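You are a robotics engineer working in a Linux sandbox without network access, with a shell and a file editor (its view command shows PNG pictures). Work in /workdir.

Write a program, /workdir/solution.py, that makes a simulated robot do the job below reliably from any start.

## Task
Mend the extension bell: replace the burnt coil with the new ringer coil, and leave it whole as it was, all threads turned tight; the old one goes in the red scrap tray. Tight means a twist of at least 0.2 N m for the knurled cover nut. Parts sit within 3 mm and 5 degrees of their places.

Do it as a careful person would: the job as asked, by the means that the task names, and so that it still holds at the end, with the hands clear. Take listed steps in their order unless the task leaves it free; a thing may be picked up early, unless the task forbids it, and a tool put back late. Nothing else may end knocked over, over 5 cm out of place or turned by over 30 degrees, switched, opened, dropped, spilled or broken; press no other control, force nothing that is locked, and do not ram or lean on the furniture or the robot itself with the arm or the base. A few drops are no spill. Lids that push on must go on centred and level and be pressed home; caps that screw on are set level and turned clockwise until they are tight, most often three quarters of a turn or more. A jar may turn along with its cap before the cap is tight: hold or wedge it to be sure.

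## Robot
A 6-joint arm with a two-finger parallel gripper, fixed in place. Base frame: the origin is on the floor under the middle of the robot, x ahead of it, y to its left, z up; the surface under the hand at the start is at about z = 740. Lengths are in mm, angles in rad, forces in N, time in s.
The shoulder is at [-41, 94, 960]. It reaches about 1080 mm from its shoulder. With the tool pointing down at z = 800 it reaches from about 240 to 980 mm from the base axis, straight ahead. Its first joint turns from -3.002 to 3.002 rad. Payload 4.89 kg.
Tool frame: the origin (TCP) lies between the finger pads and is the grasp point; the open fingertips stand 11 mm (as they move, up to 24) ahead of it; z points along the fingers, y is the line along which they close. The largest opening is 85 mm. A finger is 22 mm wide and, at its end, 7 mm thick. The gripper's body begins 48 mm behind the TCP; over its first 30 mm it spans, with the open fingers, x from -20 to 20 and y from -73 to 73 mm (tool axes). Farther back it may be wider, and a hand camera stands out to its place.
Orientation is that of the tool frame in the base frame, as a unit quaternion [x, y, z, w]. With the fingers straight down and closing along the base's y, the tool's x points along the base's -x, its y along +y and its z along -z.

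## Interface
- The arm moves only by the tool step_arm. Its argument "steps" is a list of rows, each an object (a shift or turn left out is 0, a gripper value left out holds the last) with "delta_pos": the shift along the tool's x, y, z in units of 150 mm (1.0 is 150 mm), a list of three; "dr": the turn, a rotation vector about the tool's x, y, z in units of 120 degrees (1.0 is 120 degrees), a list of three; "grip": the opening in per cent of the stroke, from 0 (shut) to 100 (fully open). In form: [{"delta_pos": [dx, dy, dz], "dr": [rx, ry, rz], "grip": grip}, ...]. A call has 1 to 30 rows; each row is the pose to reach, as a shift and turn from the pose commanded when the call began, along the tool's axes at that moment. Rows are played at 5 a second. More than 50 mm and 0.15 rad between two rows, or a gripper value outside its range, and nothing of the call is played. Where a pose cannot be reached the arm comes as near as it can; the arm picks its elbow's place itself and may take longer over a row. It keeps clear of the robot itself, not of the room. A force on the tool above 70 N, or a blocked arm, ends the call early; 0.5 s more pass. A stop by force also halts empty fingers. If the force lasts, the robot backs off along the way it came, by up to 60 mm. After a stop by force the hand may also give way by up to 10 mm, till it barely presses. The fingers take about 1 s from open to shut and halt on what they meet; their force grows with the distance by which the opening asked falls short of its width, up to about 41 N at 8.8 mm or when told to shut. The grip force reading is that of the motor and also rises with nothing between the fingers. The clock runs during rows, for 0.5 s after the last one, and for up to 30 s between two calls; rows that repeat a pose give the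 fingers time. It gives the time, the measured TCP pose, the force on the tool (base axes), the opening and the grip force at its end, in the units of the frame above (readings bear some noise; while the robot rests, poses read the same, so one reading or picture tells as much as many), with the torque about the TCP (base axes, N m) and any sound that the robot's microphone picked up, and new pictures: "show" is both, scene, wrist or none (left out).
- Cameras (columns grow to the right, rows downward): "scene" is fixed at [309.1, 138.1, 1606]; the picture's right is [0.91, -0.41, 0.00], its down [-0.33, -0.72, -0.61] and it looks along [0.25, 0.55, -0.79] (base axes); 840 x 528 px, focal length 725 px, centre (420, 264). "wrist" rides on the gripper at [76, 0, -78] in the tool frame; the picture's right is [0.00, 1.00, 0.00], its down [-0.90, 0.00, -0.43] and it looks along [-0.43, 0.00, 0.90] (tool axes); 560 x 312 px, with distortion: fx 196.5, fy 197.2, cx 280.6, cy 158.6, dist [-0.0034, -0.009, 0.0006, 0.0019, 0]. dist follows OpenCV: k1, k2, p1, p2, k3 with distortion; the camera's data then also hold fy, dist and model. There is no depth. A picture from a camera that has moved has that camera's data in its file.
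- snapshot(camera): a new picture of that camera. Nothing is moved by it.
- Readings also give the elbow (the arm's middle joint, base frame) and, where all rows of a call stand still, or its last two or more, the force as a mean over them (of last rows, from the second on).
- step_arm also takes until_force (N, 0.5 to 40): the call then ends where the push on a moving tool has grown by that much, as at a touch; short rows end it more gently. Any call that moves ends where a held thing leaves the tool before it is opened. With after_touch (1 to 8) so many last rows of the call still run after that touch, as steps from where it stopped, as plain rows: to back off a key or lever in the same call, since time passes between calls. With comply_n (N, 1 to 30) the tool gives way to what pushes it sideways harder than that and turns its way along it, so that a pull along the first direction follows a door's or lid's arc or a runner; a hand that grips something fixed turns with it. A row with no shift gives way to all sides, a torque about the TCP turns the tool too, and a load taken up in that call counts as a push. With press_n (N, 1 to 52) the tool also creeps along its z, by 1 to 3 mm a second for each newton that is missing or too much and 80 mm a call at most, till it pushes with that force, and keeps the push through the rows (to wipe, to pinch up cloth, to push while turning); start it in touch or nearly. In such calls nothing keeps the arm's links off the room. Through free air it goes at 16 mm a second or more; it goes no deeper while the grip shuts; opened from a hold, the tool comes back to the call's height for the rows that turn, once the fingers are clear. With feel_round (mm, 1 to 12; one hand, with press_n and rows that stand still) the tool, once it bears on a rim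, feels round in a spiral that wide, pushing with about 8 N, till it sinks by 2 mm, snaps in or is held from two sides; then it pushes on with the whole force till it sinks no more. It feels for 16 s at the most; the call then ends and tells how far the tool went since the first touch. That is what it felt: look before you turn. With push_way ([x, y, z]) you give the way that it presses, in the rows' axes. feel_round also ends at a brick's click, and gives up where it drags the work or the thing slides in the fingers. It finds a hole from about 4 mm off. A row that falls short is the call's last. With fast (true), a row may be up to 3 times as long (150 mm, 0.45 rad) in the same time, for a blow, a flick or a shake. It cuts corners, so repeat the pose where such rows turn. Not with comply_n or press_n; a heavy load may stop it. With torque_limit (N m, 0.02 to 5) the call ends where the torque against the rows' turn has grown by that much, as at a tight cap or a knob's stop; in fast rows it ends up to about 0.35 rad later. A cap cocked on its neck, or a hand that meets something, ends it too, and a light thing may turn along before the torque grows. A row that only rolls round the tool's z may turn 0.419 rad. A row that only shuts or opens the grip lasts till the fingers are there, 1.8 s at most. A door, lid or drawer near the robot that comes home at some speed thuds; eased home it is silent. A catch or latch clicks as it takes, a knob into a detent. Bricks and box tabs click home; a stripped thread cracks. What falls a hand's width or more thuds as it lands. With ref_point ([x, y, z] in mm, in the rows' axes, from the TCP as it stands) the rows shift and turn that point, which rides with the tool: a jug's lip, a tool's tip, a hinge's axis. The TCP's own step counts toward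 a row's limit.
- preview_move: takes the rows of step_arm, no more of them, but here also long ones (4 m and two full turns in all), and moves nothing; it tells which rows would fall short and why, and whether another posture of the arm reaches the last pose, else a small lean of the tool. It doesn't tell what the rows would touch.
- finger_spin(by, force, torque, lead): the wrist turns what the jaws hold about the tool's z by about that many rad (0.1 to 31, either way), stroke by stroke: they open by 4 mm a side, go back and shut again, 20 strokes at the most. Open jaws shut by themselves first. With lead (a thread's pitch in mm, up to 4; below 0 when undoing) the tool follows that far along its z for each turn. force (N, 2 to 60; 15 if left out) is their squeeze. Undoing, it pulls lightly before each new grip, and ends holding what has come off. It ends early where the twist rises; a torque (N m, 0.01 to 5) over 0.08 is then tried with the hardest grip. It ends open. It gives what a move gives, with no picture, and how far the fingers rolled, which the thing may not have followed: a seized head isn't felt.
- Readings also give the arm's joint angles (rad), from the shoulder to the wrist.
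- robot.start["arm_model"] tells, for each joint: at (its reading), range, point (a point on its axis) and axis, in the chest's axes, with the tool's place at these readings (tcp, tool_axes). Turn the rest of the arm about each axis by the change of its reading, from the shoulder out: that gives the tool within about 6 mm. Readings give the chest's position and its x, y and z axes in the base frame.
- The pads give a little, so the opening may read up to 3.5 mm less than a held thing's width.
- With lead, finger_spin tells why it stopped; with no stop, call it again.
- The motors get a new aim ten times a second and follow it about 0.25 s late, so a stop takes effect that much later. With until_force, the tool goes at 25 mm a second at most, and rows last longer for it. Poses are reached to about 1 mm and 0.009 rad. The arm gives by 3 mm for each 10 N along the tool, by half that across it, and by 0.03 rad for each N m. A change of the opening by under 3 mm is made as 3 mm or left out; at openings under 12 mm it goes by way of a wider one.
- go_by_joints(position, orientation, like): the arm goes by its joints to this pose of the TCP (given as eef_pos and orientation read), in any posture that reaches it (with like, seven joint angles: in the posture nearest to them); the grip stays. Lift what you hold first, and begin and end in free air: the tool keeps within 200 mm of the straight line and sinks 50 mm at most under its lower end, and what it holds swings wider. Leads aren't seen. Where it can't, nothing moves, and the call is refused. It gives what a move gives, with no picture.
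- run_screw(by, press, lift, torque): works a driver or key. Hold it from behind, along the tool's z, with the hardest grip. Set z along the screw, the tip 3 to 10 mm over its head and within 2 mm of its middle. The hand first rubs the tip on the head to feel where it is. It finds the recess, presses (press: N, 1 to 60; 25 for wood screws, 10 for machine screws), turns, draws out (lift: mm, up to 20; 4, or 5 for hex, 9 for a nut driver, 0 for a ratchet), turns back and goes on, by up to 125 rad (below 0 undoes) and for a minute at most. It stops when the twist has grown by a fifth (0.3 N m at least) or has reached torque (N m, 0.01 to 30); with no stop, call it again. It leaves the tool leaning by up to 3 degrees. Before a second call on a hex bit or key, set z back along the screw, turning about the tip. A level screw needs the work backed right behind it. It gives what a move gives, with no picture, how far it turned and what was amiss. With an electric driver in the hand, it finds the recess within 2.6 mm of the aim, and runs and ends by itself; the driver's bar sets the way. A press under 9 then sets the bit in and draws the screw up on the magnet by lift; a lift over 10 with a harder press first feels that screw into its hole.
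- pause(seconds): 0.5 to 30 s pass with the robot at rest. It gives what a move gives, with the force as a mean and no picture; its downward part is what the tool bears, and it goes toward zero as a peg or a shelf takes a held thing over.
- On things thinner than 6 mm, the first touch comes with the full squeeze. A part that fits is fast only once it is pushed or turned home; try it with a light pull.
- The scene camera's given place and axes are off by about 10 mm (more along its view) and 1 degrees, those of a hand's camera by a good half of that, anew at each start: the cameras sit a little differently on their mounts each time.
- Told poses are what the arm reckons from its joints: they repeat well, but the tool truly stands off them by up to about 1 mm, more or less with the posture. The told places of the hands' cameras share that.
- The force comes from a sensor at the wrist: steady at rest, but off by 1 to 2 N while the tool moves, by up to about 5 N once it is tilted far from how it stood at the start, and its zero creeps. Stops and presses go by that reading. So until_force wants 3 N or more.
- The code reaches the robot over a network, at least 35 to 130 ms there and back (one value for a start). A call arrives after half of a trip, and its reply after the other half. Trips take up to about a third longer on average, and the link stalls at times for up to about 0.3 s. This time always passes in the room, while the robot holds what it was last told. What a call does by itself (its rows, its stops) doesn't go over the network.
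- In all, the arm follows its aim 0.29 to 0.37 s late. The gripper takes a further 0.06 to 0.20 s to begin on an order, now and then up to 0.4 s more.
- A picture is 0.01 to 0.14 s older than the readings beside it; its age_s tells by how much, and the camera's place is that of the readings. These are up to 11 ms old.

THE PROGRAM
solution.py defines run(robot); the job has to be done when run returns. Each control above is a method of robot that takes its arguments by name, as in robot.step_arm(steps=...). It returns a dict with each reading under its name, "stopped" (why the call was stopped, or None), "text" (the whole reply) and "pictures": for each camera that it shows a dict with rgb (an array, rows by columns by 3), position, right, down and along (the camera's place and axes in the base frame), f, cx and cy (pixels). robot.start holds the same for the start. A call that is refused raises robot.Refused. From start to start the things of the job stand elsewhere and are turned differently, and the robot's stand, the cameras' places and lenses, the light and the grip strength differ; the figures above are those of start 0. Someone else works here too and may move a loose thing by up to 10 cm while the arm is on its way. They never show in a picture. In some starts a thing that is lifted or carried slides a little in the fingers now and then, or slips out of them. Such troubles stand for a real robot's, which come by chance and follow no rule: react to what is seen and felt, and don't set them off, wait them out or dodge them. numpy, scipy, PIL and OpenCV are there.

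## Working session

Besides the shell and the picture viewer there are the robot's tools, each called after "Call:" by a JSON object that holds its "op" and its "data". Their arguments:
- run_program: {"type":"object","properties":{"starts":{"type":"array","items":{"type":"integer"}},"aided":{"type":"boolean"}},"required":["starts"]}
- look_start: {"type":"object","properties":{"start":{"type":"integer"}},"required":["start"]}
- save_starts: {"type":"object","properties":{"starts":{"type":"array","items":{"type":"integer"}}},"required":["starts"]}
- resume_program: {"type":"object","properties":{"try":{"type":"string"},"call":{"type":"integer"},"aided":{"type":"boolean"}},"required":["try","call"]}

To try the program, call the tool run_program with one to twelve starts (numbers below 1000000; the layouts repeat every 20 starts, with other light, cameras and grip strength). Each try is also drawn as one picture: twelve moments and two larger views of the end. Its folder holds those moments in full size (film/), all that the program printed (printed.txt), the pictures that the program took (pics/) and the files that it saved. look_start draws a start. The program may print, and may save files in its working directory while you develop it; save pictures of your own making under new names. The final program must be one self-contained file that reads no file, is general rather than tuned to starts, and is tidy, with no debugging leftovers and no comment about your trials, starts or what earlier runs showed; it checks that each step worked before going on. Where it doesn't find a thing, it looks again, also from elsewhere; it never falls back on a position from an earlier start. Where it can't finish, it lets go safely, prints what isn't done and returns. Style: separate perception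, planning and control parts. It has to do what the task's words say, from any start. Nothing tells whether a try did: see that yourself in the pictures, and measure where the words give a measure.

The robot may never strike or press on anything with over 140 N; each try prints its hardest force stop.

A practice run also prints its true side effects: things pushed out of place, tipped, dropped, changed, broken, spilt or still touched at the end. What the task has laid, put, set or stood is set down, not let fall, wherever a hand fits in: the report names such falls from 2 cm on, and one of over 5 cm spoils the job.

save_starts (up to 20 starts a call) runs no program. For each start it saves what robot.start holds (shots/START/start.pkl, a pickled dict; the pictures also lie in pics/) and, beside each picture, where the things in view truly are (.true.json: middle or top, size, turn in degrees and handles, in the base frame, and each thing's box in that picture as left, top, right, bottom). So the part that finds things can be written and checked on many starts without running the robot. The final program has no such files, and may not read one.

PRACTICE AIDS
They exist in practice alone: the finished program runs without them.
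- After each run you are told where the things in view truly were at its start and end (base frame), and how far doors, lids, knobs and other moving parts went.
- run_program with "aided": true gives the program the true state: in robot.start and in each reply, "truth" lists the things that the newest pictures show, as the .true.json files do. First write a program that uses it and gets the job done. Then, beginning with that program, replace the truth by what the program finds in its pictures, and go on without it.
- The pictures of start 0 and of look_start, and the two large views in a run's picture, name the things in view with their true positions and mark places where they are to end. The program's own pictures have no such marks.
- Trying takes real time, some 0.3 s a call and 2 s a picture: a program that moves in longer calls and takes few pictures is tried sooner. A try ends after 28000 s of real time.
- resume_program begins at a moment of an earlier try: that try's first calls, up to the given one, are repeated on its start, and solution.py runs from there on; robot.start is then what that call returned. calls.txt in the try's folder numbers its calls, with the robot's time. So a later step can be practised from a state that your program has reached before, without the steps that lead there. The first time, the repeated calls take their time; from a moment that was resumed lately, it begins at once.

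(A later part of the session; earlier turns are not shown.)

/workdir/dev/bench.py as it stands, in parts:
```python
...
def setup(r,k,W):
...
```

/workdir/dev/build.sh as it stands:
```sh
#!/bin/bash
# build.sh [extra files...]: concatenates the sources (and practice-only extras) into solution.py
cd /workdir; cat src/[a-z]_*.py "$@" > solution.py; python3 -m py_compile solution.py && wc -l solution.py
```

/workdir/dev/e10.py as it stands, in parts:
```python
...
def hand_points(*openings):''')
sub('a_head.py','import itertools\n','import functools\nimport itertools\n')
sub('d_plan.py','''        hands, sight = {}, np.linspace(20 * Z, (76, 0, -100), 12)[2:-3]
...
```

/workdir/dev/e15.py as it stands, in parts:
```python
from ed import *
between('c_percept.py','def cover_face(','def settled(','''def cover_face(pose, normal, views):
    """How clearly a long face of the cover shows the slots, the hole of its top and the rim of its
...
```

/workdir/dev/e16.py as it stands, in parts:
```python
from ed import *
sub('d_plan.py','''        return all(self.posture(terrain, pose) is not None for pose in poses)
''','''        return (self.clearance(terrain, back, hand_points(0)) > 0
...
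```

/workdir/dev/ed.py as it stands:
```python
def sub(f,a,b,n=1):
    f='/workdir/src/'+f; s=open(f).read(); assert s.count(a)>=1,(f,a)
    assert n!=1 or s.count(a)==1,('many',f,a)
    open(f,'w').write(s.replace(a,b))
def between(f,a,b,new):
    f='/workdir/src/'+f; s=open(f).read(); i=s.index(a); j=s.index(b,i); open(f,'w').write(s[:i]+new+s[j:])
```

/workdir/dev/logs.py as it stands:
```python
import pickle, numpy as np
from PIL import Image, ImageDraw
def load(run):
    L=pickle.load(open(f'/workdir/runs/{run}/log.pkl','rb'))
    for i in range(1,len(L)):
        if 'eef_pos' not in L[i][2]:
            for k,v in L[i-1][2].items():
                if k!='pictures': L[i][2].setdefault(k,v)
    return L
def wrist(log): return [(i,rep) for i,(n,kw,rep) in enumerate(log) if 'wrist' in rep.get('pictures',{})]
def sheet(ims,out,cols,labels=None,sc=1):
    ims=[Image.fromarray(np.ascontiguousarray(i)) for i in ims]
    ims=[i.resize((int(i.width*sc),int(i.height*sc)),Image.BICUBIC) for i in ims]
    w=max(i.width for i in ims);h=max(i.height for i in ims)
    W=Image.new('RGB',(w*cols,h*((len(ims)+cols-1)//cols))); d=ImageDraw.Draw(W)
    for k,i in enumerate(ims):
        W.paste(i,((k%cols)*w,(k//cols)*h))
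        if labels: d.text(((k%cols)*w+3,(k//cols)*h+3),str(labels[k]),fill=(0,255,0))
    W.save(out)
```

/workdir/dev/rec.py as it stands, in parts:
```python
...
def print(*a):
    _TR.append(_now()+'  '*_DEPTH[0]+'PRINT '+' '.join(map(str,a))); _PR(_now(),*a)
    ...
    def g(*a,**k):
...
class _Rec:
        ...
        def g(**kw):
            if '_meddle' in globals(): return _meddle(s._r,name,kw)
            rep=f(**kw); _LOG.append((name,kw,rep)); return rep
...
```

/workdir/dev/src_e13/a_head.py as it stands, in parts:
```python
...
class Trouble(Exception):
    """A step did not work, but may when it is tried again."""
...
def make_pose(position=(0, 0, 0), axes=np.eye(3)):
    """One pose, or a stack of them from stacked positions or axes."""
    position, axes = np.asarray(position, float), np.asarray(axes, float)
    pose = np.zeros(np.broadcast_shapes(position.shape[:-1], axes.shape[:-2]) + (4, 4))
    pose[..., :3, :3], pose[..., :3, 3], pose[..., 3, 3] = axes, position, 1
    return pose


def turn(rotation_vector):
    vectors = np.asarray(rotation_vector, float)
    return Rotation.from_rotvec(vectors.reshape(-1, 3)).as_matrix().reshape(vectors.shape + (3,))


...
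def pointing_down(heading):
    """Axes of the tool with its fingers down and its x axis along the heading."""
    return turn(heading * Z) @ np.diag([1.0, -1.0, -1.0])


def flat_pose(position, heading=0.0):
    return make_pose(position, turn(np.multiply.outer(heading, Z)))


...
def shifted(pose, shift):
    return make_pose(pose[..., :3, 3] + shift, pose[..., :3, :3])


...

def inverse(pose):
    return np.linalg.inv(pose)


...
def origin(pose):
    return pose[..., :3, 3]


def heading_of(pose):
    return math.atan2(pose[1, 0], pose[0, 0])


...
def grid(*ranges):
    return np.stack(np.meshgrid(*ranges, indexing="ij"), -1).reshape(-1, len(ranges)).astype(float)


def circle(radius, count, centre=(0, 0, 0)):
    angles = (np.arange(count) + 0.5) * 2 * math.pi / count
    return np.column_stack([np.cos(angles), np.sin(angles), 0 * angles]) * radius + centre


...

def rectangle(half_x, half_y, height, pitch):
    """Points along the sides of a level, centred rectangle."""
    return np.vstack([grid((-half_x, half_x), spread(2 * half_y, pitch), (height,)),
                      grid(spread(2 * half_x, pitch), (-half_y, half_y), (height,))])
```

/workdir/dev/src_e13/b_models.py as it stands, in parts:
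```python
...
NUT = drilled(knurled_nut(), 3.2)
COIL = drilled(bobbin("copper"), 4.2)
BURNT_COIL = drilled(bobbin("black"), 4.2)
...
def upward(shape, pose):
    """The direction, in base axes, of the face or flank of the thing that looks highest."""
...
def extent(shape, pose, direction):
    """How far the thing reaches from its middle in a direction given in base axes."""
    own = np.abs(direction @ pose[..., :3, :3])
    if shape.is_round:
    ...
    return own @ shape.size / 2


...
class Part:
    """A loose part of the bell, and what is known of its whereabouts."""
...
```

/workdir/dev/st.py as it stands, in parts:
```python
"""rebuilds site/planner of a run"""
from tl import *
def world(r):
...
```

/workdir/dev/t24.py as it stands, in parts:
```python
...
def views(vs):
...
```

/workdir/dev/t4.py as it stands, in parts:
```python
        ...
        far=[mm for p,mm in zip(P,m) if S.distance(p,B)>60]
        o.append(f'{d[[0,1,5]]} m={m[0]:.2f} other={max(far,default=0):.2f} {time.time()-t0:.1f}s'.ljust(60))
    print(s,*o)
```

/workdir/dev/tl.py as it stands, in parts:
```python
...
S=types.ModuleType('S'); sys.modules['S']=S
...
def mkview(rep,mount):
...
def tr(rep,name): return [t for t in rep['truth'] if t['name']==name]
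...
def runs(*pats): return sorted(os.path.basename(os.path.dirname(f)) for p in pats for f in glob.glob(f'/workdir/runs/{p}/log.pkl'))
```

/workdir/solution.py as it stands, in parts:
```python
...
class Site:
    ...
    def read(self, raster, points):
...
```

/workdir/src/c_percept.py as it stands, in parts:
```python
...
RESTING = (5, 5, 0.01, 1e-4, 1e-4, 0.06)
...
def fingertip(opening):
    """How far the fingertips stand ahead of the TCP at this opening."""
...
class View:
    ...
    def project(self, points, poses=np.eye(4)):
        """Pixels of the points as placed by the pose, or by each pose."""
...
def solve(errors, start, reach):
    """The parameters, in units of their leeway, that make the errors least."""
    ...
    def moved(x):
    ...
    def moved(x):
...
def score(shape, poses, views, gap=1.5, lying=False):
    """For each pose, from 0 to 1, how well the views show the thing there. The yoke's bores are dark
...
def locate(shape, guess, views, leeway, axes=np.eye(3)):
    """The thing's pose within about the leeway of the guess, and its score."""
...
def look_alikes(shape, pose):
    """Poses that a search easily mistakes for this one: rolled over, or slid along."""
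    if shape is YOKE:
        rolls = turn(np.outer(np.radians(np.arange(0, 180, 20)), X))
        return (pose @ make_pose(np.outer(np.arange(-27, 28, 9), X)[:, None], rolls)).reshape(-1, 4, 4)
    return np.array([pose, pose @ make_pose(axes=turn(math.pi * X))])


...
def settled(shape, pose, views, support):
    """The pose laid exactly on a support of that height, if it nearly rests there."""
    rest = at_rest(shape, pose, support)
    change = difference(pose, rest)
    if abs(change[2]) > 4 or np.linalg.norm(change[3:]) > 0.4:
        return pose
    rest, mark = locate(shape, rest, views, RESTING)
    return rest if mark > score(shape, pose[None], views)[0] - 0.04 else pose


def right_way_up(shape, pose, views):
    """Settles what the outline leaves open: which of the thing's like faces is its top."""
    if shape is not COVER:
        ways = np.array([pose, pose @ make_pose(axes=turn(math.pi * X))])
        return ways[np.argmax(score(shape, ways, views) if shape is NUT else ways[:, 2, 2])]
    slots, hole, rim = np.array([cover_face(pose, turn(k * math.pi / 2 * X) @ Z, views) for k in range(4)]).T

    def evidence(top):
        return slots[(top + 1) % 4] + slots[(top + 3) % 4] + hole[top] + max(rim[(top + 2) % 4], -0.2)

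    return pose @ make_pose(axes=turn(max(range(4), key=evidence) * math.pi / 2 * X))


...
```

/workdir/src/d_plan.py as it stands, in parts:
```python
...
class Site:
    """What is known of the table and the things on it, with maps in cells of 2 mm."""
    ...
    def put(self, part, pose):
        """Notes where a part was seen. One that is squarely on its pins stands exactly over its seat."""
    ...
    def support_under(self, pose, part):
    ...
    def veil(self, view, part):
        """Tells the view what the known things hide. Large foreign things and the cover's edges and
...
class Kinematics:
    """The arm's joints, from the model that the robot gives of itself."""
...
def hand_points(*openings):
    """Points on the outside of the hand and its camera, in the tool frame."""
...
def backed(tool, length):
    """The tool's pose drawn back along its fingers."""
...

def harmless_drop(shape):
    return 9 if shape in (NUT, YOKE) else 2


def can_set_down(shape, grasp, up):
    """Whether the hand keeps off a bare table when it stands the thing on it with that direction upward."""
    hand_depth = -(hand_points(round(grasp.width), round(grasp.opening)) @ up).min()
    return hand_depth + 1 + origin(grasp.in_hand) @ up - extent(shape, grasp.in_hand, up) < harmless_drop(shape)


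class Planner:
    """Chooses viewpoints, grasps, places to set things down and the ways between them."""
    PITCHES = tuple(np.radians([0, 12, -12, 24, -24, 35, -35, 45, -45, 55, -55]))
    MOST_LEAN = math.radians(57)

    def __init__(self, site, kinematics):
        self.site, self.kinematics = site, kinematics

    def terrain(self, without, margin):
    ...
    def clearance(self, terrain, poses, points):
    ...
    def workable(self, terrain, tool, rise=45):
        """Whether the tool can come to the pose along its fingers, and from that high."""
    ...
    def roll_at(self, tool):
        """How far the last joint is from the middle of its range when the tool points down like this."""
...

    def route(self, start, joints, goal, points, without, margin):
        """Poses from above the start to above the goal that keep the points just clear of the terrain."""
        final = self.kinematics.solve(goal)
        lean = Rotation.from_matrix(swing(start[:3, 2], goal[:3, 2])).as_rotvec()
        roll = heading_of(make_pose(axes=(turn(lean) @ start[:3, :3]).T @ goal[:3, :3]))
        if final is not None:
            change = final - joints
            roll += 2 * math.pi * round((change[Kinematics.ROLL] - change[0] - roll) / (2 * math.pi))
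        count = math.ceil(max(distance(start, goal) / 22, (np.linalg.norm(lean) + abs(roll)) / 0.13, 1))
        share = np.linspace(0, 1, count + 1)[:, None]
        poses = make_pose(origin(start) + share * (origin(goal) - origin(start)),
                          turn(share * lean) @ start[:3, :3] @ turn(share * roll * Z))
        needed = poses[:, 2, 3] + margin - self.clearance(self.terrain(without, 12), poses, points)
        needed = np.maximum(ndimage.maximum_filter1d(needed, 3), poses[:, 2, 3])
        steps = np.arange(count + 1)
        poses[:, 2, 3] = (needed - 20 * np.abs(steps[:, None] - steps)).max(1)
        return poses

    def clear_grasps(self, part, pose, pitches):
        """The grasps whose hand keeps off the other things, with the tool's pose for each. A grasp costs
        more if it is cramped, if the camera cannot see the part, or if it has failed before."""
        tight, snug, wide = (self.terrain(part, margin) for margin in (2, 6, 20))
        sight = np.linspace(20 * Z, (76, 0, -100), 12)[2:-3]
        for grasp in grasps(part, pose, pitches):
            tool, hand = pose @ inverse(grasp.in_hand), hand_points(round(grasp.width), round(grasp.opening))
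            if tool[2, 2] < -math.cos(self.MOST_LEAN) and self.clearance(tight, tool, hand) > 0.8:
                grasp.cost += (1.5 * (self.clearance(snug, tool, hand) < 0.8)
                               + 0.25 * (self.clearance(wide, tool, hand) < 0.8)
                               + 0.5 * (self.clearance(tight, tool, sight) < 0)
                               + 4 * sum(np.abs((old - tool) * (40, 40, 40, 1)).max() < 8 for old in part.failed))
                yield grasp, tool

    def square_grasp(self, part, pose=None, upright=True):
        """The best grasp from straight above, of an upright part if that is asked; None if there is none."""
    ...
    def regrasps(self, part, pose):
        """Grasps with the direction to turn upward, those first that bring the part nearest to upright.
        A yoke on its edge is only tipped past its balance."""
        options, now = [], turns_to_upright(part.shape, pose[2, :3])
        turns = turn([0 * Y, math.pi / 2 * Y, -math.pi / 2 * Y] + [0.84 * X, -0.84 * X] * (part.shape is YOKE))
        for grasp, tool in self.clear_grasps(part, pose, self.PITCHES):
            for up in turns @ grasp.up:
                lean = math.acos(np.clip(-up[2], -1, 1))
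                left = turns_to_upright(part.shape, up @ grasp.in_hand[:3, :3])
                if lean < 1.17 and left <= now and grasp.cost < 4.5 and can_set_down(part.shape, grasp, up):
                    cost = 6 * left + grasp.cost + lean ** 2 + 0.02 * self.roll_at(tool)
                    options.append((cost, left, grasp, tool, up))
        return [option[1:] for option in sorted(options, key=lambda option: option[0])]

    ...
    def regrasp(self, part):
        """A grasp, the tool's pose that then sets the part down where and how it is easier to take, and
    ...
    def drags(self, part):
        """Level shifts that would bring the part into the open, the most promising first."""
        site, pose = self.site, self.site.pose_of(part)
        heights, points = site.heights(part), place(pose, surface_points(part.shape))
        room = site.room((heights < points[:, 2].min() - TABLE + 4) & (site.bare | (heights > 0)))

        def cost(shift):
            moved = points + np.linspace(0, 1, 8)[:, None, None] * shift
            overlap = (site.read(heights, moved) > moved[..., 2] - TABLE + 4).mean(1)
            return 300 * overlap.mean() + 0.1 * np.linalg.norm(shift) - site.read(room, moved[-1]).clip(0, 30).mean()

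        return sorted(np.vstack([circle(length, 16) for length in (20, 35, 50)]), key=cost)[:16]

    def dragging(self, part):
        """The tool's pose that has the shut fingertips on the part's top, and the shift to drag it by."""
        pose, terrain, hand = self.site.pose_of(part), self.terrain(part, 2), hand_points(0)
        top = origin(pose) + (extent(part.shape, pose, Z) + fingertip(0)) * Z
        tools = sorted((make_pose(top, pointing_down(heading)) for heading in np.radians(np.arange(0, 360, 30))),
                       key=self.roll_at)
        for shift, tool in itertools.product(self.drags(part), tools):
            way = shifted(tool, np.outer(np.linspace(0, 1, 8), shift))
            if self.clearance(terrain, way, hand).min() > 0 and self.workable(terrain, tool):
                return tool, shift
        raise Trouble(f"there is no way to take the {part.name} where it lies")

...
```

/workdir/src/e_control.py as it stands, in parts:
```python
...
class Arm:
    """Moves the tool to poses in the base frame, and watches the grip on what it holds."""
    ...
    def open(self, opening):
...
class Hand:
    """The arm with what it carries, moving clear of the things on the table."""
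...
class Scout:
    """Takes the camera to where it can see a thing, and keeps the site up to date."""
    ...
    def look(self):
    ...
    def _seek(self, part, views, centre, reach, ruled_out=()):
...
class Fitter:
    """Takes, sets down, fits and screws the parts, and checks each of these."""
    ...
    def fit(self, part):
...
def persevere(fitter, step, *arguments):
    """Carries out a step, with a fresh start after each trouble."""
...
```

```bash
cd /workdir/dev && export OMP_NUM_THREADS=1 OPENBLAS_NUM_THREADS=1 && cat t18.py; cat > e17.py <<'E'
from ed import *
sub('a_head.py','''def inverse(pose):''','''def upturned(pose):
    return pose @ make_pose(axes=turn(math.pi * X))


def inverse(pose):''')
sub('a_head.py','''def rectangle(''','''def ramped(values, slope):
    """The least values, not below the given ones, that change by at most slope from one to the next."""
    steps = np.arange(len(values))
    return (values - slope * np.abs(steps[:, None] - steps)).max(1)


def rectangle(''')
sub('c_percept.py','''    return np.array([pose, pose @ make_pose(axes=turn(math.pi * X))])''','''    return np.array([pose, upturned(pose)])''')
sub('c_percept.py','''        ways = np.array([pose, pose @ make_pose(axes=turn(math.pi * X))])''','''        ways = np.array([pose, upturned(pose)])''')
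sub('c_percept.py','''    """The pose laid exactly on a support of that height, if it nearly rests there."""''','''    """The pose laid exactly on a support of that height, either way up, if it nearly rests there."""''')
sub('c_percept.py','''    if abs(change[2]) > 4 or np.linalg.norm(change[3:]) > 0.4:
        return pose
    rest, mark = locate(shape, rest, views, RESTING)
    return rest if mark > score(shape, pose[None], views)[0] - 0.04 else pose
''','''    if not -4 < change[2] < 6 or np.linalg.norm(change[3:]) > 0.4:
        return pose
    rest, mark = max((locate(shape, way, views, RESTING) for way in (rest, upturned(rest))), key=lambda fit: fit[1])
    sunk = change[2] > 1.5
    return rest if sunk or mark > score(shape, pose[None], views)[0] - 0.04 else pose
''')
between('d_plan.py','''        needed = poses[:, 2, 3] + margin''','''    def clear_grasps''','''        outward = np.array([self.kinematics.outward(point) for point in origin(poses)])
        detour = ramped(np.array([self.detour(pose) for pose in poses]), 15)
        poses = shifted(poses, np.minimum(detour, 15 * count * np.minimum(share, 1 - share)[:, 0])[:, None] * outward)
        needed = poses[:, 2, 3] + margin - self.clearance(self.terrain(without, 12), poses, points)
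        poses[:, 2, 3] = ramped(np.maximum(ndimage.maximum_filter1d(needed, 3), poses[:, 2, 3]), 20)
        return poses

''')
sub('d_plan.py','''    def route(self,''','''    def detour(self, tool):
        """How far outward a pose that is too near the arm's foot has to be moved."""
        outward = self.kinematics.outward(origin(tool))
        return next((length for length in range(0, 100, 15)
                     if self.kinematics.solve(shifted(tool, length * outward)) is not None), 0)

    def route(self,''')
between('d_plan.py','def can_set_down(','class Planner','''def drop_height(shape, grasp, up):
    """How far the thing falls when the hand, keeping off a bare table, sets it down with that direction upward."""
    hand_depth = -(hand_points(round(grasp.width), round(grasp.opening)) @ up).min()
    return max(0, hand_depth + 1 + origin(grasp.in_hand) @ up - extent(shape, grasp.in_hand, up))


''')
sub('d_plan.py','''                if lean < 1.17 and left <= now and grasp.cost < 4.5 and can_set_down(part.shape, grasp, up):
                    cost = 6 * left + grasp.cost + lean ** 2 + 0.02 * self.roll_at(tool)
''','''                drop = drop_height(part.shape, grasp, up)
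                if lean < 1.17 and left <= now and grasp.cost < 4.5 and drop < harmless_drop(part.shape):
                    cost = 6 * left + grasp.cost + lean ** 2 + 0.25 * drop + 0.02 * self.roll_at(tool)
''')
sub('d_plan.py','''        return sorted(np.vstack([circle(length, 16) for length in (20, 35, 50)]), key=cost)[:16]
''','''        ways = flat_pose(np.zeros(3), heading_of(site.bell) + np.radians(np.arange(0, 360, 22.5)))[:, :3, 0]
        return sorted(np.vstack([length * ways for length in (20, 35, 50, 70)]), key=cost)[:16]
''')
between('d_plan.py','''        top = origin(pose) + (extent(part.shape, pose, Z) + fingertip(0)) * Z''','''        raise Trouble(f"there is no way to take''','''        top = origin(pose) + extent(part.shape, pose, Z) * Z
        options = []
        for heading, lean, aside in grid(np.radians(np.arange(0, 360, 15)), (0, -0.25, 0.25), (0, -5, 5)):
            axes = pointing_down(heading_of(self.site.bell) + heading)
            tool = backed(make_pose(top + aside * axes[:, 1], axes @ turn(lean * X)), fingertip(0))
            options.append((4 * abs(lean) + 0.2 * abs(aside) + 0.2 * self.roll_at(tool), tool))
        tools = np.array([tool for _, tool in sorted(options, key=lambda option: option[0])])
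        for shift in self.drags(part):
            ways = shifted(tools[:, None], np.outer(np.linspace(0, 1, 8), shift))
            for tool in tools[self.clearance(terrain, ways, hand).min(1) > 0]:
                if self.workable(terrain, tool):
                    return tool, shift
''')
E
python3 e17.py; cat > resume.py <<'E'

# ---- practice only: rebuilds the state of an earlier try at a search, then takes that part and parks it ----
def _resumed(robot):
    import json
    job=json.load(open('/workdir/dev/cache/resume.json')); r,c=job['run'],job['call']
    st=_pk.load(open(f'/workdir/runs/{r}/state.pkl','rb')); s=next(s for s in st['seeks'] if s['views'][0]>c)
    start=dict(robot.start); start.update({k:v for k,v in _pk.load(open(f'/workdir/runs/{r}/log.pkl','rb'))[0][2].items() if k in('arm_model','chest position','chest axes')})
    site,kin=Site(),Kinematics(start); hand=Hand(Arm(robot,kin),site,Planner(site,kin)); scout=Scout(hand); fitter=Fitter(hand,scout)
    site.bell,site.tray,site.foreign,site.bare,site.corner=s['bell'],s['tray'],st['foreign'].astype(np.float32),st['bare'],st['corner']; scout.mount.error=st['mount']
    for n,seat,pose,lost,_ in s['parts']:
        p=next((p for p in site.parts if p.name==n),None)
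        if p is None: p=Part(n,BURNT_COIL if n=='burnt coil' else COIL,seat,20); site.parts.append(p)
        p.pose,p.lost=pose,lost
    part=next(p for p in site.parts if p.name==s['name'])
    try: persevere(fitter,fitter.take_off,part); print('Parked.'); scout.look()
    except GiveUp as e: print('Gave up',e)
_run=_resumed
E
cat > t29.py <<'E'
from bench import *
for a in sys.argv[1:]:
    r,c=a.split(':'); c=int(c); W=world(r); L,st,site,P=W
    k=next(k for k,s in enumerate(st['seeks']) if s['views'][0]>c and s['reach']<50); s,site,part,vs,t=setup(r,k,W)
    sc=S.Scout(types.SimpleNamespace(arm=None,site=site,planner=P)); p,mk=sc._seek(part,vs,s['centre'],25)
    p=S.right_way_up(part.shape,S.settled(part.shape,p,vs,site.support_under(p,part)),vs); site.put(part,p); Bi=S.inverse(site.bell); t0=time.time()
    tl_=lambda T:round(math.degrees(math.acos(np.clip(T[2,2],-1,1))))
    o=f"{r[1:3]}_{r[9:]} {part.name} {S.origin(Bi@p).round()} t{tl_(p)}/{t['tilt']} "
    if P.square_grasp(part): o+='square'
    elif (g:=P.regrasp(part)): o+=f"regrasp o{g[0].opening:.0f} c{g[0].cost:.1f} t{tl_(p@S.inverse(g[0].in_hand))}->t{tl_(g[1])} drop {S.drop_height(part.shape,g[0],g[2]):.1f}"
    else:
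        try: T,sh=P.dragging(part); o+=f"drag t{tl_(T)} h{math.degrees(S.heading_of(Bi@T)):.0f} {(sh@site.bell[:3,:3]).round()}"
        except S.Trouble: o+='none'
    print(o,f'{time.time()-t0:.1f}s')
E
python3 t29.py 019_start0:195 019_start0:219 019_start4:375 019_start4:421 019_start4:457 019_start4:505 019_start18:270 019_start17:204 019_start15:102 017_start3:274 017_start3:298 018_start12:143 018_start13:444
```

```text
"""t18.py RUN K: plans the take of the part found by stored search K"""
from bench import *
for a in sys.argv[1:]:
    r,k=a.split(':'); W=world(r); s,site,part,vs,t=setup(r,int(k),W); P=W[3]; sc=S.Scout(types.SimpleNamespace(arm=None,site=site,planner=P))
    p,mk=sc._seek(part,vs,s['centre'],s['reach']); p=S.right_way_up(part.shape,S.settled(part.shape,p,vs,site.support_under(p,part)),vs); site.put(part,p)
    f=lambda x:f"<{x[0,3]:.0f} {x[1,3]:.0f} {x[2,3]:.1f} h{math.degrees(S.heading_of(x)):.0f} t{math.degrees(math.acos(np.clip(x[2,2],-1,1))):.0f}>"
    print(a,part.name,f(p),round(mk,2))
    for i in range(5):
        t0=time.time(); g=P.square_grasp(part)
        if g: print('   square',round(g.cost,2),'%.1fs'%(time.time()-t0)); break
        pl=P.regrasp(part)
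        if pl is None:
            tl_,sh=P.dragging(part); print('   drag',f(tl_),(site.bell[:3,:3].T@sh).round(),'%.1fs'%(time.time()-t0)); part.pose=S.shifted(part.pose,sh); continue
        g,goal,up=pl
        print('   regrasp w%.0f o%.0f c%.2f'%(g.width,g.opening,g.cost),f(part.pose@S.inverse(g.in_hand)),'->',f(goal),'%.1fs'%(time.time()-t0)); part.pose=S.at_rest(part.shape,goal@g.in_hand,740)
19_0 yoke bar [33.  1. 25.] t90/90 drag t180 h-0 [ 65. -27.  -0.] 0.3s
19_0 yoke bar [43.  5. 23.] t54/90 drag t180 h0 [ 49. -49.  -0.] 0.3s
19_4 cover nut [  22. -120.    8.] t180/180 regrasp o42 c0.9 t125->t145 drop 0.0 1.2s
19_4 cover nut [26.  2. 26.] t90/90 drag t180 h0 [70.  0. -0.] 0.2s
19_4 cover nut [22.  2. 26.] t90/90 drag t180 h0 [70.  0. -0.] 0.2s
19_4 cover nut [30. -1. 26.] t90/90 drag t166 h-30 [70.  0. -0.] 0.2s
19_18 yoke bar [ 21. -90.   4.] t0/0 drag t180 h-165 [ 65. -27.  -0.] 0.4s
19_17 yoke bar [ 273. -164.    9.] t90/90 regrasp o16 c0.3 t180->t132 drop 1.1 0.4s
19_15 cover nut [  17. -163.    8.] t180/180 regrasp o42 c0.9 t125->t145 drop 0.0 1.0s
17_3 cover nut [  -3. -107.    8.] t180/180 regrasp o42 c1.2 t125->t145 drop 0.0 0.8s
17_3 cover nut [ -16. -195.   13.] t90/90 regrasp o42 c1.4 t125->t145 drop 0.7 0.3s
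18_12 cover nut [  16. -194.   13.] t90/90 regrasp o42 c1.2 t156->t114 drop 0.5 0.4s
18_13 yoke bar [ -59. -100.    4.] t0/0 regrasp o85 c4.1 t145->t145 drop 0.0 0.3s
```

```bash
cd /workdir/dev && export OMP_NUM_THREADS=1 OPENBLAS_NUM_THREADS=1 && cat > e18.py <<'E'
from ed import *
between('d_plan.py','def harmless_drop(','class Planner','''def harmless_drop(shape):
    return 9 if shape is NUT else 2


def can_set_down(shape, grasp, up):
    """Whether the hand keeps off a bare table when it stands the thing on it with that direction upward."""
    hand_depth = -(hand_points(round(grasp.width), round(grasp.opening)) @ up).min()
    return hand_depth + 1 + origin(grasp.in_hand) @ up - extent(shape, grasp.in_hand, up) < harmless_drop(shape)


''')
sub('d_plan.py','''                drop = drop_height(part.shape, grasp, up)
                if lean < 1.17 and left <= now and grasp.cost < 4.5 and drop < harmless_drop(part.shape):
                    cost = 6 * left + grasp.cost + lean ** 2 + 0.25 * drop + 0.02 * self.roll_at(tool)
''','''                if lean < 1.17 and left <= now and grasp.cost < 4.5 and can_set_down(part.shape, grasp, up):
                    cost = 6 * left + grasp.cost + lean ** 2 + 0.02 * self.roll_at(tool)
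''')
E
python3 e18.py; sed -i 's/ drop {S.drop_height(part.shape,g\[0\],g\[2\]):.1f}//' t29.py; python3 t29.py 019_start17:204 019_start15:102; cat > rs.sh <<'E'
#!/bin/bash
echo "{\"run\":\"$1\",\"call\":$2}" > /workdir/dev/cache/resume.json; cd /workdir; dev/build.sh dev/rec.py dev/resume.py
E
chmod +x rs.sh; python3 - <<'E'
from tl import *
for r,c in(('019_start17',198),('019_start4',415),('019_start18',264),('019_start15',96),('019_start0',189)):
    L=load(r); print(r,[(k,L[k][0]) for k in range(c-2,c+3)])
E
./rs.sh 019_start17 198
```

```text
19_17 yoke bar [ 273. -164.    9.] t90/90 regrasp o16 c0.3 t180->t132 0.4s
19_15 cover nut [  17. -163.    8.] t180/180 regrasp o42 c0.4 t145->t125 1.0s
019_start17 [(196, 'step_arm'), (197, 'step_arm'), (198, 'step_arm'), (199, 'step_arm'), (200, 'snapshot')]
019_start4 [(413, 'step_arm'), (414, 'step_arm'), (415, 'step_arm'), (416, 'step_arm'), (417, 'snapshot')]
019_start18 [(262, 'step_arm'), (263, 'pause'), (264, 'step_arm'), (265, 'step_arm'), (266, 'snapshot')]
019_start15 [(94, 'step_arm'), (95, 'step_arm'), (96, 'pause'), (97, 'step_arm'), (98, 'snapshot')]
019_start0 [(187, 'step_arm'), (188, 'pause'), (189, 'step_arm'), (190, 'step_arm'), (191, 'snapshot')]
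2150 solution.py
```

Call:
{"op": "resume_program", "data": {"try": "019_start17", "call": 198, "aided": true}}

```text
start 17: the program ran to its end; ended at 491 s after 48 calls; force stops 0; side effects: none; picture: runs/020_start17/film.png
truly, at the start (base frame, mm): bell base middle [420.0, 705.0, 777.0], turned -81.0 degrees; ringer coil middle [555.0, 622.0, 756.0], turned 39.0 degrees; coil cover middle [379.0, 699.0, 777.0], turned -81.0 degrees; knurled cover nut middle [379.0, 699.0, 810.0], turned -81.0 degrees; red scrap tray top [635.0, 435.0, 744.0], turned -93.0 degrees; case cover middle [585.0, 170.0, 778.0], turned -88.0 degrees; scrap tray middle [635.0, 435.0, 752.0], turned -93.0 degrees
truly, at the end (base frame, mm): bell base middle [420.0, 705.0, 777.0], turned -81.0 degrees; ringer coil middle [375.0, 725.0, 772.0], turned -81.0 degrees; ringer coil middle [555.0, 622.0, 756.0], turned 39.0 degrees; yoke bar middle [304.0, 410.0, 744.0], turned -86.0 degrees; coil cover middle [415.0, 531.0, 764.0], turned -81.0 degrees; knurled cover nut middle [286.0, 678.0, 748.0], turned -154.0 degrees; burnt coil middle [384.0, 672.0, 772.0], turned -81.0 degrees; red scrap tray top [635.0, 435.0, 744.0], turned -93.0 degrees; scrap tray middle [635.0, 435.0, 752.0], turned -93.0 degrees; case cover middle [585.0, 170.0, 778.0], turned -88.0 degrees
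c  47 t 490.5  Parked.
```

```bash
cd /workdir/dev && python3 - <<'E'
s=open('resume.py').read()
s=s.replace("job=json.load(open('/workdir/dev/cache/resume.json')); r,c=job['run'],job['call']","r,c,_=min(json.load(open('/workdir/dev/cache/resume.json')),key=lambda j:np.linalg.norm(np.array(j[2])-robot.start['eef_pos']))")
open('resume.py','w').write(s)
E
cat > rs.sh <<'E'
#!/bin/bash
# rs.sh RUN:CALL ... : prepares solution.py for resume_program at these moments
cd /workdir/dev; python3 - "$@" <<'P'
import sys,json
from logs import *
J=[]
for a in sys.argv[1:]:
    r,c=a.split(':'); J.append((r,int(c),list(map(float,load(r)[int(c)][2]['eef_pos']))))
json.dump(J,open('cache/resume.json','w'))
P
cd /workdir; dev/build.sh dev/rec.py dev/resume.py
E
./rs.sh 019_start4:415 019_start18:264 019_start15:96 019_start0:189
```

```text
2150 solution.py
```

Call:
{"op": "resume_program", "data": {"try": "019_start4", "call": 415, "aided": true}}

```text
start 4: the program ran to its end; ended at 1506 s after 278 calls; force stops 0; side effects: none; picture: runs/021_start4/film.png
truly, at the start (base frame, mm): bell base middle [714.0, 485.0, 777.0], turned -75.0 degrees; ringer coil middle [653.0, 706.0, 756.0], turned 83.0 degrees; coil cover middle [675.0, 474.0, 777.0], turned -75.0 degrees; knurled cover nut middle [675.0, 474.0, 810.0], turned -75.0 degrees; red scrap tray top [735.0, 285.0, 744.0], turned -93.0 degrees; case cover middle [685.0, 20.0, 778.0], turned -88.0 degrees; scrap tray middle [735.0, 285.0, 752.0], turned -93.0 degrees
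truly, at the end (base frame, mm): 
c 144 t1194.0  Trouble: the cover nut could not be righted.
c 206 t1348.1  Trouble: the fingers missed the cover nut.
c 277 t1505.8  Parked.
```

Call:
{"op": "resume_program", "data": {"try": "019_start18", "call": 264, "aided": true}}

```text
start 18: the program ran to its end; ended at 621 s after 42 calls; force stops 0; side effects: none; picture: runs/022_start18/film.png
truly, at the start (base frame, mm): bell base middle [630.0, -29.0, 777.0], turned -48.0 degrees; ringer coil middle [641.0, 202.0, 756.0], turned -1.0 degrees; coil cover middle [600.0, -57.0, 777.0], turned -48.0 degrees; knurled cover nut middle [600.0, -57.0, 810.0], turned -48.0 degrees; red scrap tray top [685.0, -315.0, 744.0], turned -93.0 degrees; case cover middle [635.0, -580.0, 778.0], turned -88.0 degrees; scrap tray middle [685.0, -315.0, 752.0], turned -93.0 degrees
truly, at the end (base frame, mm): bell base middle [630.0, -29.0, 777.0], turned -48.0 degrees; ringer coil middle [582.0, -36.0, 772.0], turned -48.0 degrees; ringer coil middle [618.0, -77.0, 772.0], turned -57.0 degrees; yoke bar middle [565.0, -193.0, 744.0], turned -47.0 degrees; coil cover middle [446.0, -74.0, 764.0], turned -48.0 degrees; knurled cover nut middle [534.0, -114.0, 748.0], turned -123.0 degrees; burnt coil middle [684.0, -314.0, 760.0], turned -48.0 degrees; red scrap tray top [685.0, -315.0, 744.0], turned -93.0 degrees; scrap tray middle [685.0, -315.0, 752.0], turned -93.0 degrees; bell leaflet middle [879.0, 39.0, 873.0], turned -93.0 degrees; case cover middle [635.0, -580.0, 778.0], turned -88.0 degrees
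c  41 t 620.6  Parked.
```

Call:
{"op": "resume_program", "data": {"try": "019_start15", "call": 96, "aided": true}}

```text
start 15: the program ran to its end; ended at 316 s after 73 calls; force stops 0; side effects: none; picture: runs/023_start15/film.png
truly, at the start (base frame, mm): bell base middle [508.0, 223.0, 777.0], turned -86.0 degrees; ringer coil middle [491.0, 495.0, 756.0], turned 146.0 degrees; coil cover middle [467.0, 220.0, 777.0], turned -86.0 degrees; knurled cover nut middle [467.0, 220.0, 810.0], turned -86.0 degrees; red scrap tray top [735.0, 135.0, 744.0], turned -93.0 degrees; case cover middle [685.0, -130.0, 778.0], turned -88.0 degrees; distribution case middle [680.0, -385.0, 789.0], turned -90.0 degrees; scrap tray middle [735.0, 135.0, 752.0], turned -93.0 degrees
truly, at the end (base frame, mm): bell base middle [508.0, 223.0, 777.0], turned -86.0 degrees; ringer coil middle [491.0, 495.0, 756.0], turned 146.0 degrees; coil cover middle [467.0, 220.0, 777.0], turned -86.0 degrees; knurled cover nut middle [442.0, 8.0, 748.0], turned 7.0 degrees; red scrap tray top [735.0, 135.0, 744.0], turned -93.0 degrees; case cover middle [685.0, -130.0, 778.0], turned -88.0 degrees; scrap tray middle [735.0, 135.0, 752.0], turned -93.0 degrees
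c  72 t 315.5  Parked.
```

Call:
{"op": "resume_program", "data": {"try": "019_start0", "call": 189, "aided": true}}

```text
start 0: the program ran to its end; ended at 540 s after 65 calls; force stops 0; side effects: none; picture: runs/024_start0/film.png
truly, at the start (base frame, mm): bell base middle [584.0, 681.0, 777.0], turned -130.0 degrees; ringer coil middle [405.0, 729.0, 756.0], turned 148.0 degrees; coil cover middle [552.0, 707.0, 777.0], turned -130.0 degrees; knurled cover nut middle [552.0, 707.0, 810.0], turned -130.0 degrees; red scrap tray top [635.0, 435.0, 744.0], turned -93.0 degrees
truly, at the end (base frame, mm): bell base middle [584.0, 681.0, 777.0], turned -130.0 degrees; ringer coil middle [570.0, 728.0, 772.0], turned -130.0 degrees; ringer coil middle [535.0, 687.0, 772.0], turned 146.0 degrees; yoke bar middle [440.0, 477.0, 744.0], turned -142.0 degrees; coil cover middle [359.0, 636.0, 764.0], turned -130.0 degrees; burnt coil middle [636.0, 434.0, 760.0], turned -129.0 degrees; red scrap tray top [635.0, 435.0, 744.0], turned -93.0 degrees; scrap tray middle [635.0, 435.0, 752.0], turned -93.0 degrees; case cover middle [585.0, 170.0, 778.0], turned -88.0 degrees; bell leaflet middle [863.0, 638.0, 873.0], turned -91.0 degrees
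c  64 t 539.6  Parked.
```

```bash
cd /workdir/dev && export OMP_NUM_THREADS=1 OPENBLAS_NUM_THREADS=1 && python3 story.py '02[134]_start*' | cut -c1-1800
```

```text
== 021_start4
6 seen t81.4>,0.75 e3 t90 b[27,-3,26]; 12 drag; 24 seen t78.7>,0.61 e5 t119 b[39,-4,28]; 30 seen t115.0>,0.65 e2 t119 b[39,-4,28]; 36 seen t88.9>,0.60 e6 t119 b[39,-4,28]; 42 drag; 54 seen t113.5>,0.63 e2 t118 b[39,-4,28]; 60 seen t112.9>,0.60 e2 t118 b[39,-4,28]; 66 seen t113.8>,0.63 e2 t118 b[39,-4,28]; 72 drag; 84 seen t116.1>,0.63 e2 t118 b[38,-4,28]; 90 seen t68.5>,0.61 e3 t118 b[38,-4,28]; 96 seen t90.0>,0.59 e4 t118 b[38,-4,28]; 102 drag; 114 seen t68.9>,0.66 e7 t132 b[47,-5,28]; 120 drag; 132 seen t67.9>,0.67 e2 t132 b[47,-5,28]; 138 drag; 144 !cover nut could not be righted.; 150 seen t71.9>,0.64 e3 t132 b[47,-5,28]; 156 seen t70.8>,0.66 e2 t132 b[47,-5,28]; 162 drag; 174 seen t66.8>,0.68 e2 t132 b[47,-5,28]; 180 drag; 192 seen t139.0>,0.75 e11 t140 b[52,-5,27]; 198 regrasp  (G(w26 o42 c3.67 t55 ),t145,; 206 !fingers missed cover nut.; 212 seen t0.0>,0.84 e1 t180 b[58,-3,21]; 218 drag; 230 seen t0.0>,0.81 e1 t180 b[68,-5,21]; 236 drag; 248 seen t0.0>,0.84 e0 t180 b[74,-7,21]; 254 regrasp  (G(w26 o33 c2.02 t180 ),t180,; 277 Parked.; == 023_start15
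6 seen t180.0>,0.83 e0 t180 b[17,-163,8]; 12 regrasp  (G(w26 o42 c0.92 t55 ),t145,; 31 seen t90.0>,0.71 e1 t90 b[211,-78,13]; 37 regrasp  (G(w26 o42 c0.43 t114 ),t114,; 55 seen t0.0>,0.81 e1 t0 b[210,-78,8]; 72 Parked.; == 024_start0
6 seen t90.0>,0.73 e1 t90 b[35,1,22]; 12 drag; 24 seen t71.5>,0.66 e4 t87 b[98,-23,20]; 30 regrasp  (G(w9 o16 c0.30 t90 ),t131,; 47 seen t0.0>,0.92 e1 t0 b[252,22,4]; 64 Parked.; 
```

```bash
cd /workdir/dev && export OMP_NUM_THREADS=1 OPENBLAS_NUM_THREADS=1 && cat > t30.py <<'E'
from bench import *
def one(r):
    W=world(r); L,st,site,P=W; out=[]; seen=set()
    if 'truth' not in L[0][2]: return []
    for k,s in enumerate(st.get('seeks',[])):
        if s['name']!='cover nut' or s['reach']>50: continue
        ts=[t for c in s['views'] for t in tr(L[c][2],'knurled cover nut')]
        if not ts or ts[0]['tilt'] not in(0,1,179,180) or np.linalg.norm(s['centre']-ts[0]['centre'])>12 or tuple(ts[0]['centre']) in seen: continue
        seen.add(tuple(ts[0]['centre'])); s,site,part,vs,t=setup(r,k,W)
        far=[mkview(L[c][2],vs[0].mount) for c in [x for x in st['seeks'][:k] if x['reach']>50][-1]['views']]
        for v in vs+far: site.veil(v,part)
        out.append((r,s['views'][0],t['tilt'],np.array(t['centre']),[(v.told,v.mount.error,v.lens,v.colour.astype(np.float16),(v.clear*(v.ceiling<t['centre'][2])).astype(np.uint8),v.rgb.astype(np.uint8)) for v in vs+far]))
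    return out
with Pool(2) as p: R=sum(p.map(one,runs('01[1-9]_*','02*'),1),[])
pickle.dump(R,open('cache/nuts.pkl','wb')); print(len(R))
E
python3 t30.py; cat > t31.py <<'E'
from t24 import *
ims=[];lab=[]
for r,c,t,p,vs in pickle.load(open('cache/nuts.pkl','rb')):
    vs=views(vs); z=round(p[2]-748); P=S.make_pose([p[0],p[1],748+(13 if z in(12,13,14) else 0 if z<2 else z)])
    F=[S.locate(S.NUT,q,vs[:3],S.RESTING) for q in (P,S.upturned(P))]; G=[S.score(S.NUT,f[0][None],vs[3:])[0] for f in F]
    print(f"{r[1:3]}_{r[9:]}:t{t},z{z} {F[0][1]:.2f}/{F[1][1]:.2f} ({G[0]-G[1]:+.2f})",end='; ')
    if z>5 or len(ims)<6:
        for v in vs[:3]:
            q=v.project(p[None])[0]; ims.append(cv2.resize(cv2.getRectSubPix(v.rgb.astype(np.uint8),(56,56),(float(q[0]),float(q[1]))),(168,168),interpolation=cv2.INTER_CUBIC)); lab.append(f'{r[9:]} t{t}')
sheet(ims[:36],'/workdir/pics/v.png',9,lab)
E
python3 t31.py
```

```text
40
15_1:t0,z0 0.87/0.70 (+0.11); 15_2:t0,z0 0.82/0.67 (+0.08); 15_3:t0,z0 0.86/0.69 (+0.11); 15_3:t180,z0 0.71/0.82 (-0.03); 15_5:t180,z0 0.71/0.81 (+0.02); 15_7:t0,z0 0.83/0.68 (+0.13); 16_2:t0,z0 0.84/0.66 (+0.08); 16_3:t0,z0 0.86/0.70 (+0.10); 16_5:t180,z0 0.71/0.79 (+0.03); 16_6:t0,z0 0.85/0.69 (+0.12); 16_6:t180,z0 0.74/0.82 (-0.01); 16_6:t0,z0 0.83/0.65 (+0.11); 16_7:t0,z0 0.83/0.69 (+0.11); 16_8:t0,z0 0.79/0.66 (+0.09); 17_2:t0,z0 0.84/0.69 (+0.08); 17_2:t0,z0 0.85/0.68 (+0.07); 17_3:t0,z0 0.87/0.69 (+0.11); 17_3:t180,z0 0.72/0.82 (+0.01); 17_5:t180,z0 0.72/0.79 (-0.09); 17_7:t0,z0 0.83/0.69 (+0.12); 18_10:t0,z0 0.83/0.68 (+0.11); 18_11:t0,z0 0.82/0.67 (+0.07); 18_11:t0,z0 0.82/0.67 (+0.11); 18_12:t180,z0 0.72/0.82 (-0.04); 18_12:t180,z0 0.72/0.82 (-0.02); 18_12:t0,z0 0.85/0.67 (+0.10); 18_13:t0,z0 0.84/0.70 (+0.11); 18_13:t0,z0 0.84/0.69 (+0.12); 19_15:t180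,z0 0.73/0.83 (-0.04); 19_17:t0,z68 0.69/0.59 (+0.07); 19_18:t0,z62 0.75/0.61 (+0.11); 19_18:t0,z0 0.86/0.69 (+0.11); 19_19:t0,z0 0.84/0.70 (+0.10); 19_4:t0,z0 0.84/0.67 (+0.11); 19_4:t180,z0 0.74/0.82 (-0.03); 21_4:t180,z13 0.82/0.79 (+0.06); 21_4:t180,z13 0.82/0.79 (+0.06); 21_4:t180,z13 0.82/0.81 (+0.07); 23_15:t180,z0 0.73/0.83 (-0.04); 23_15:t0,z0 0.82/0.68 (+0.08); 
```

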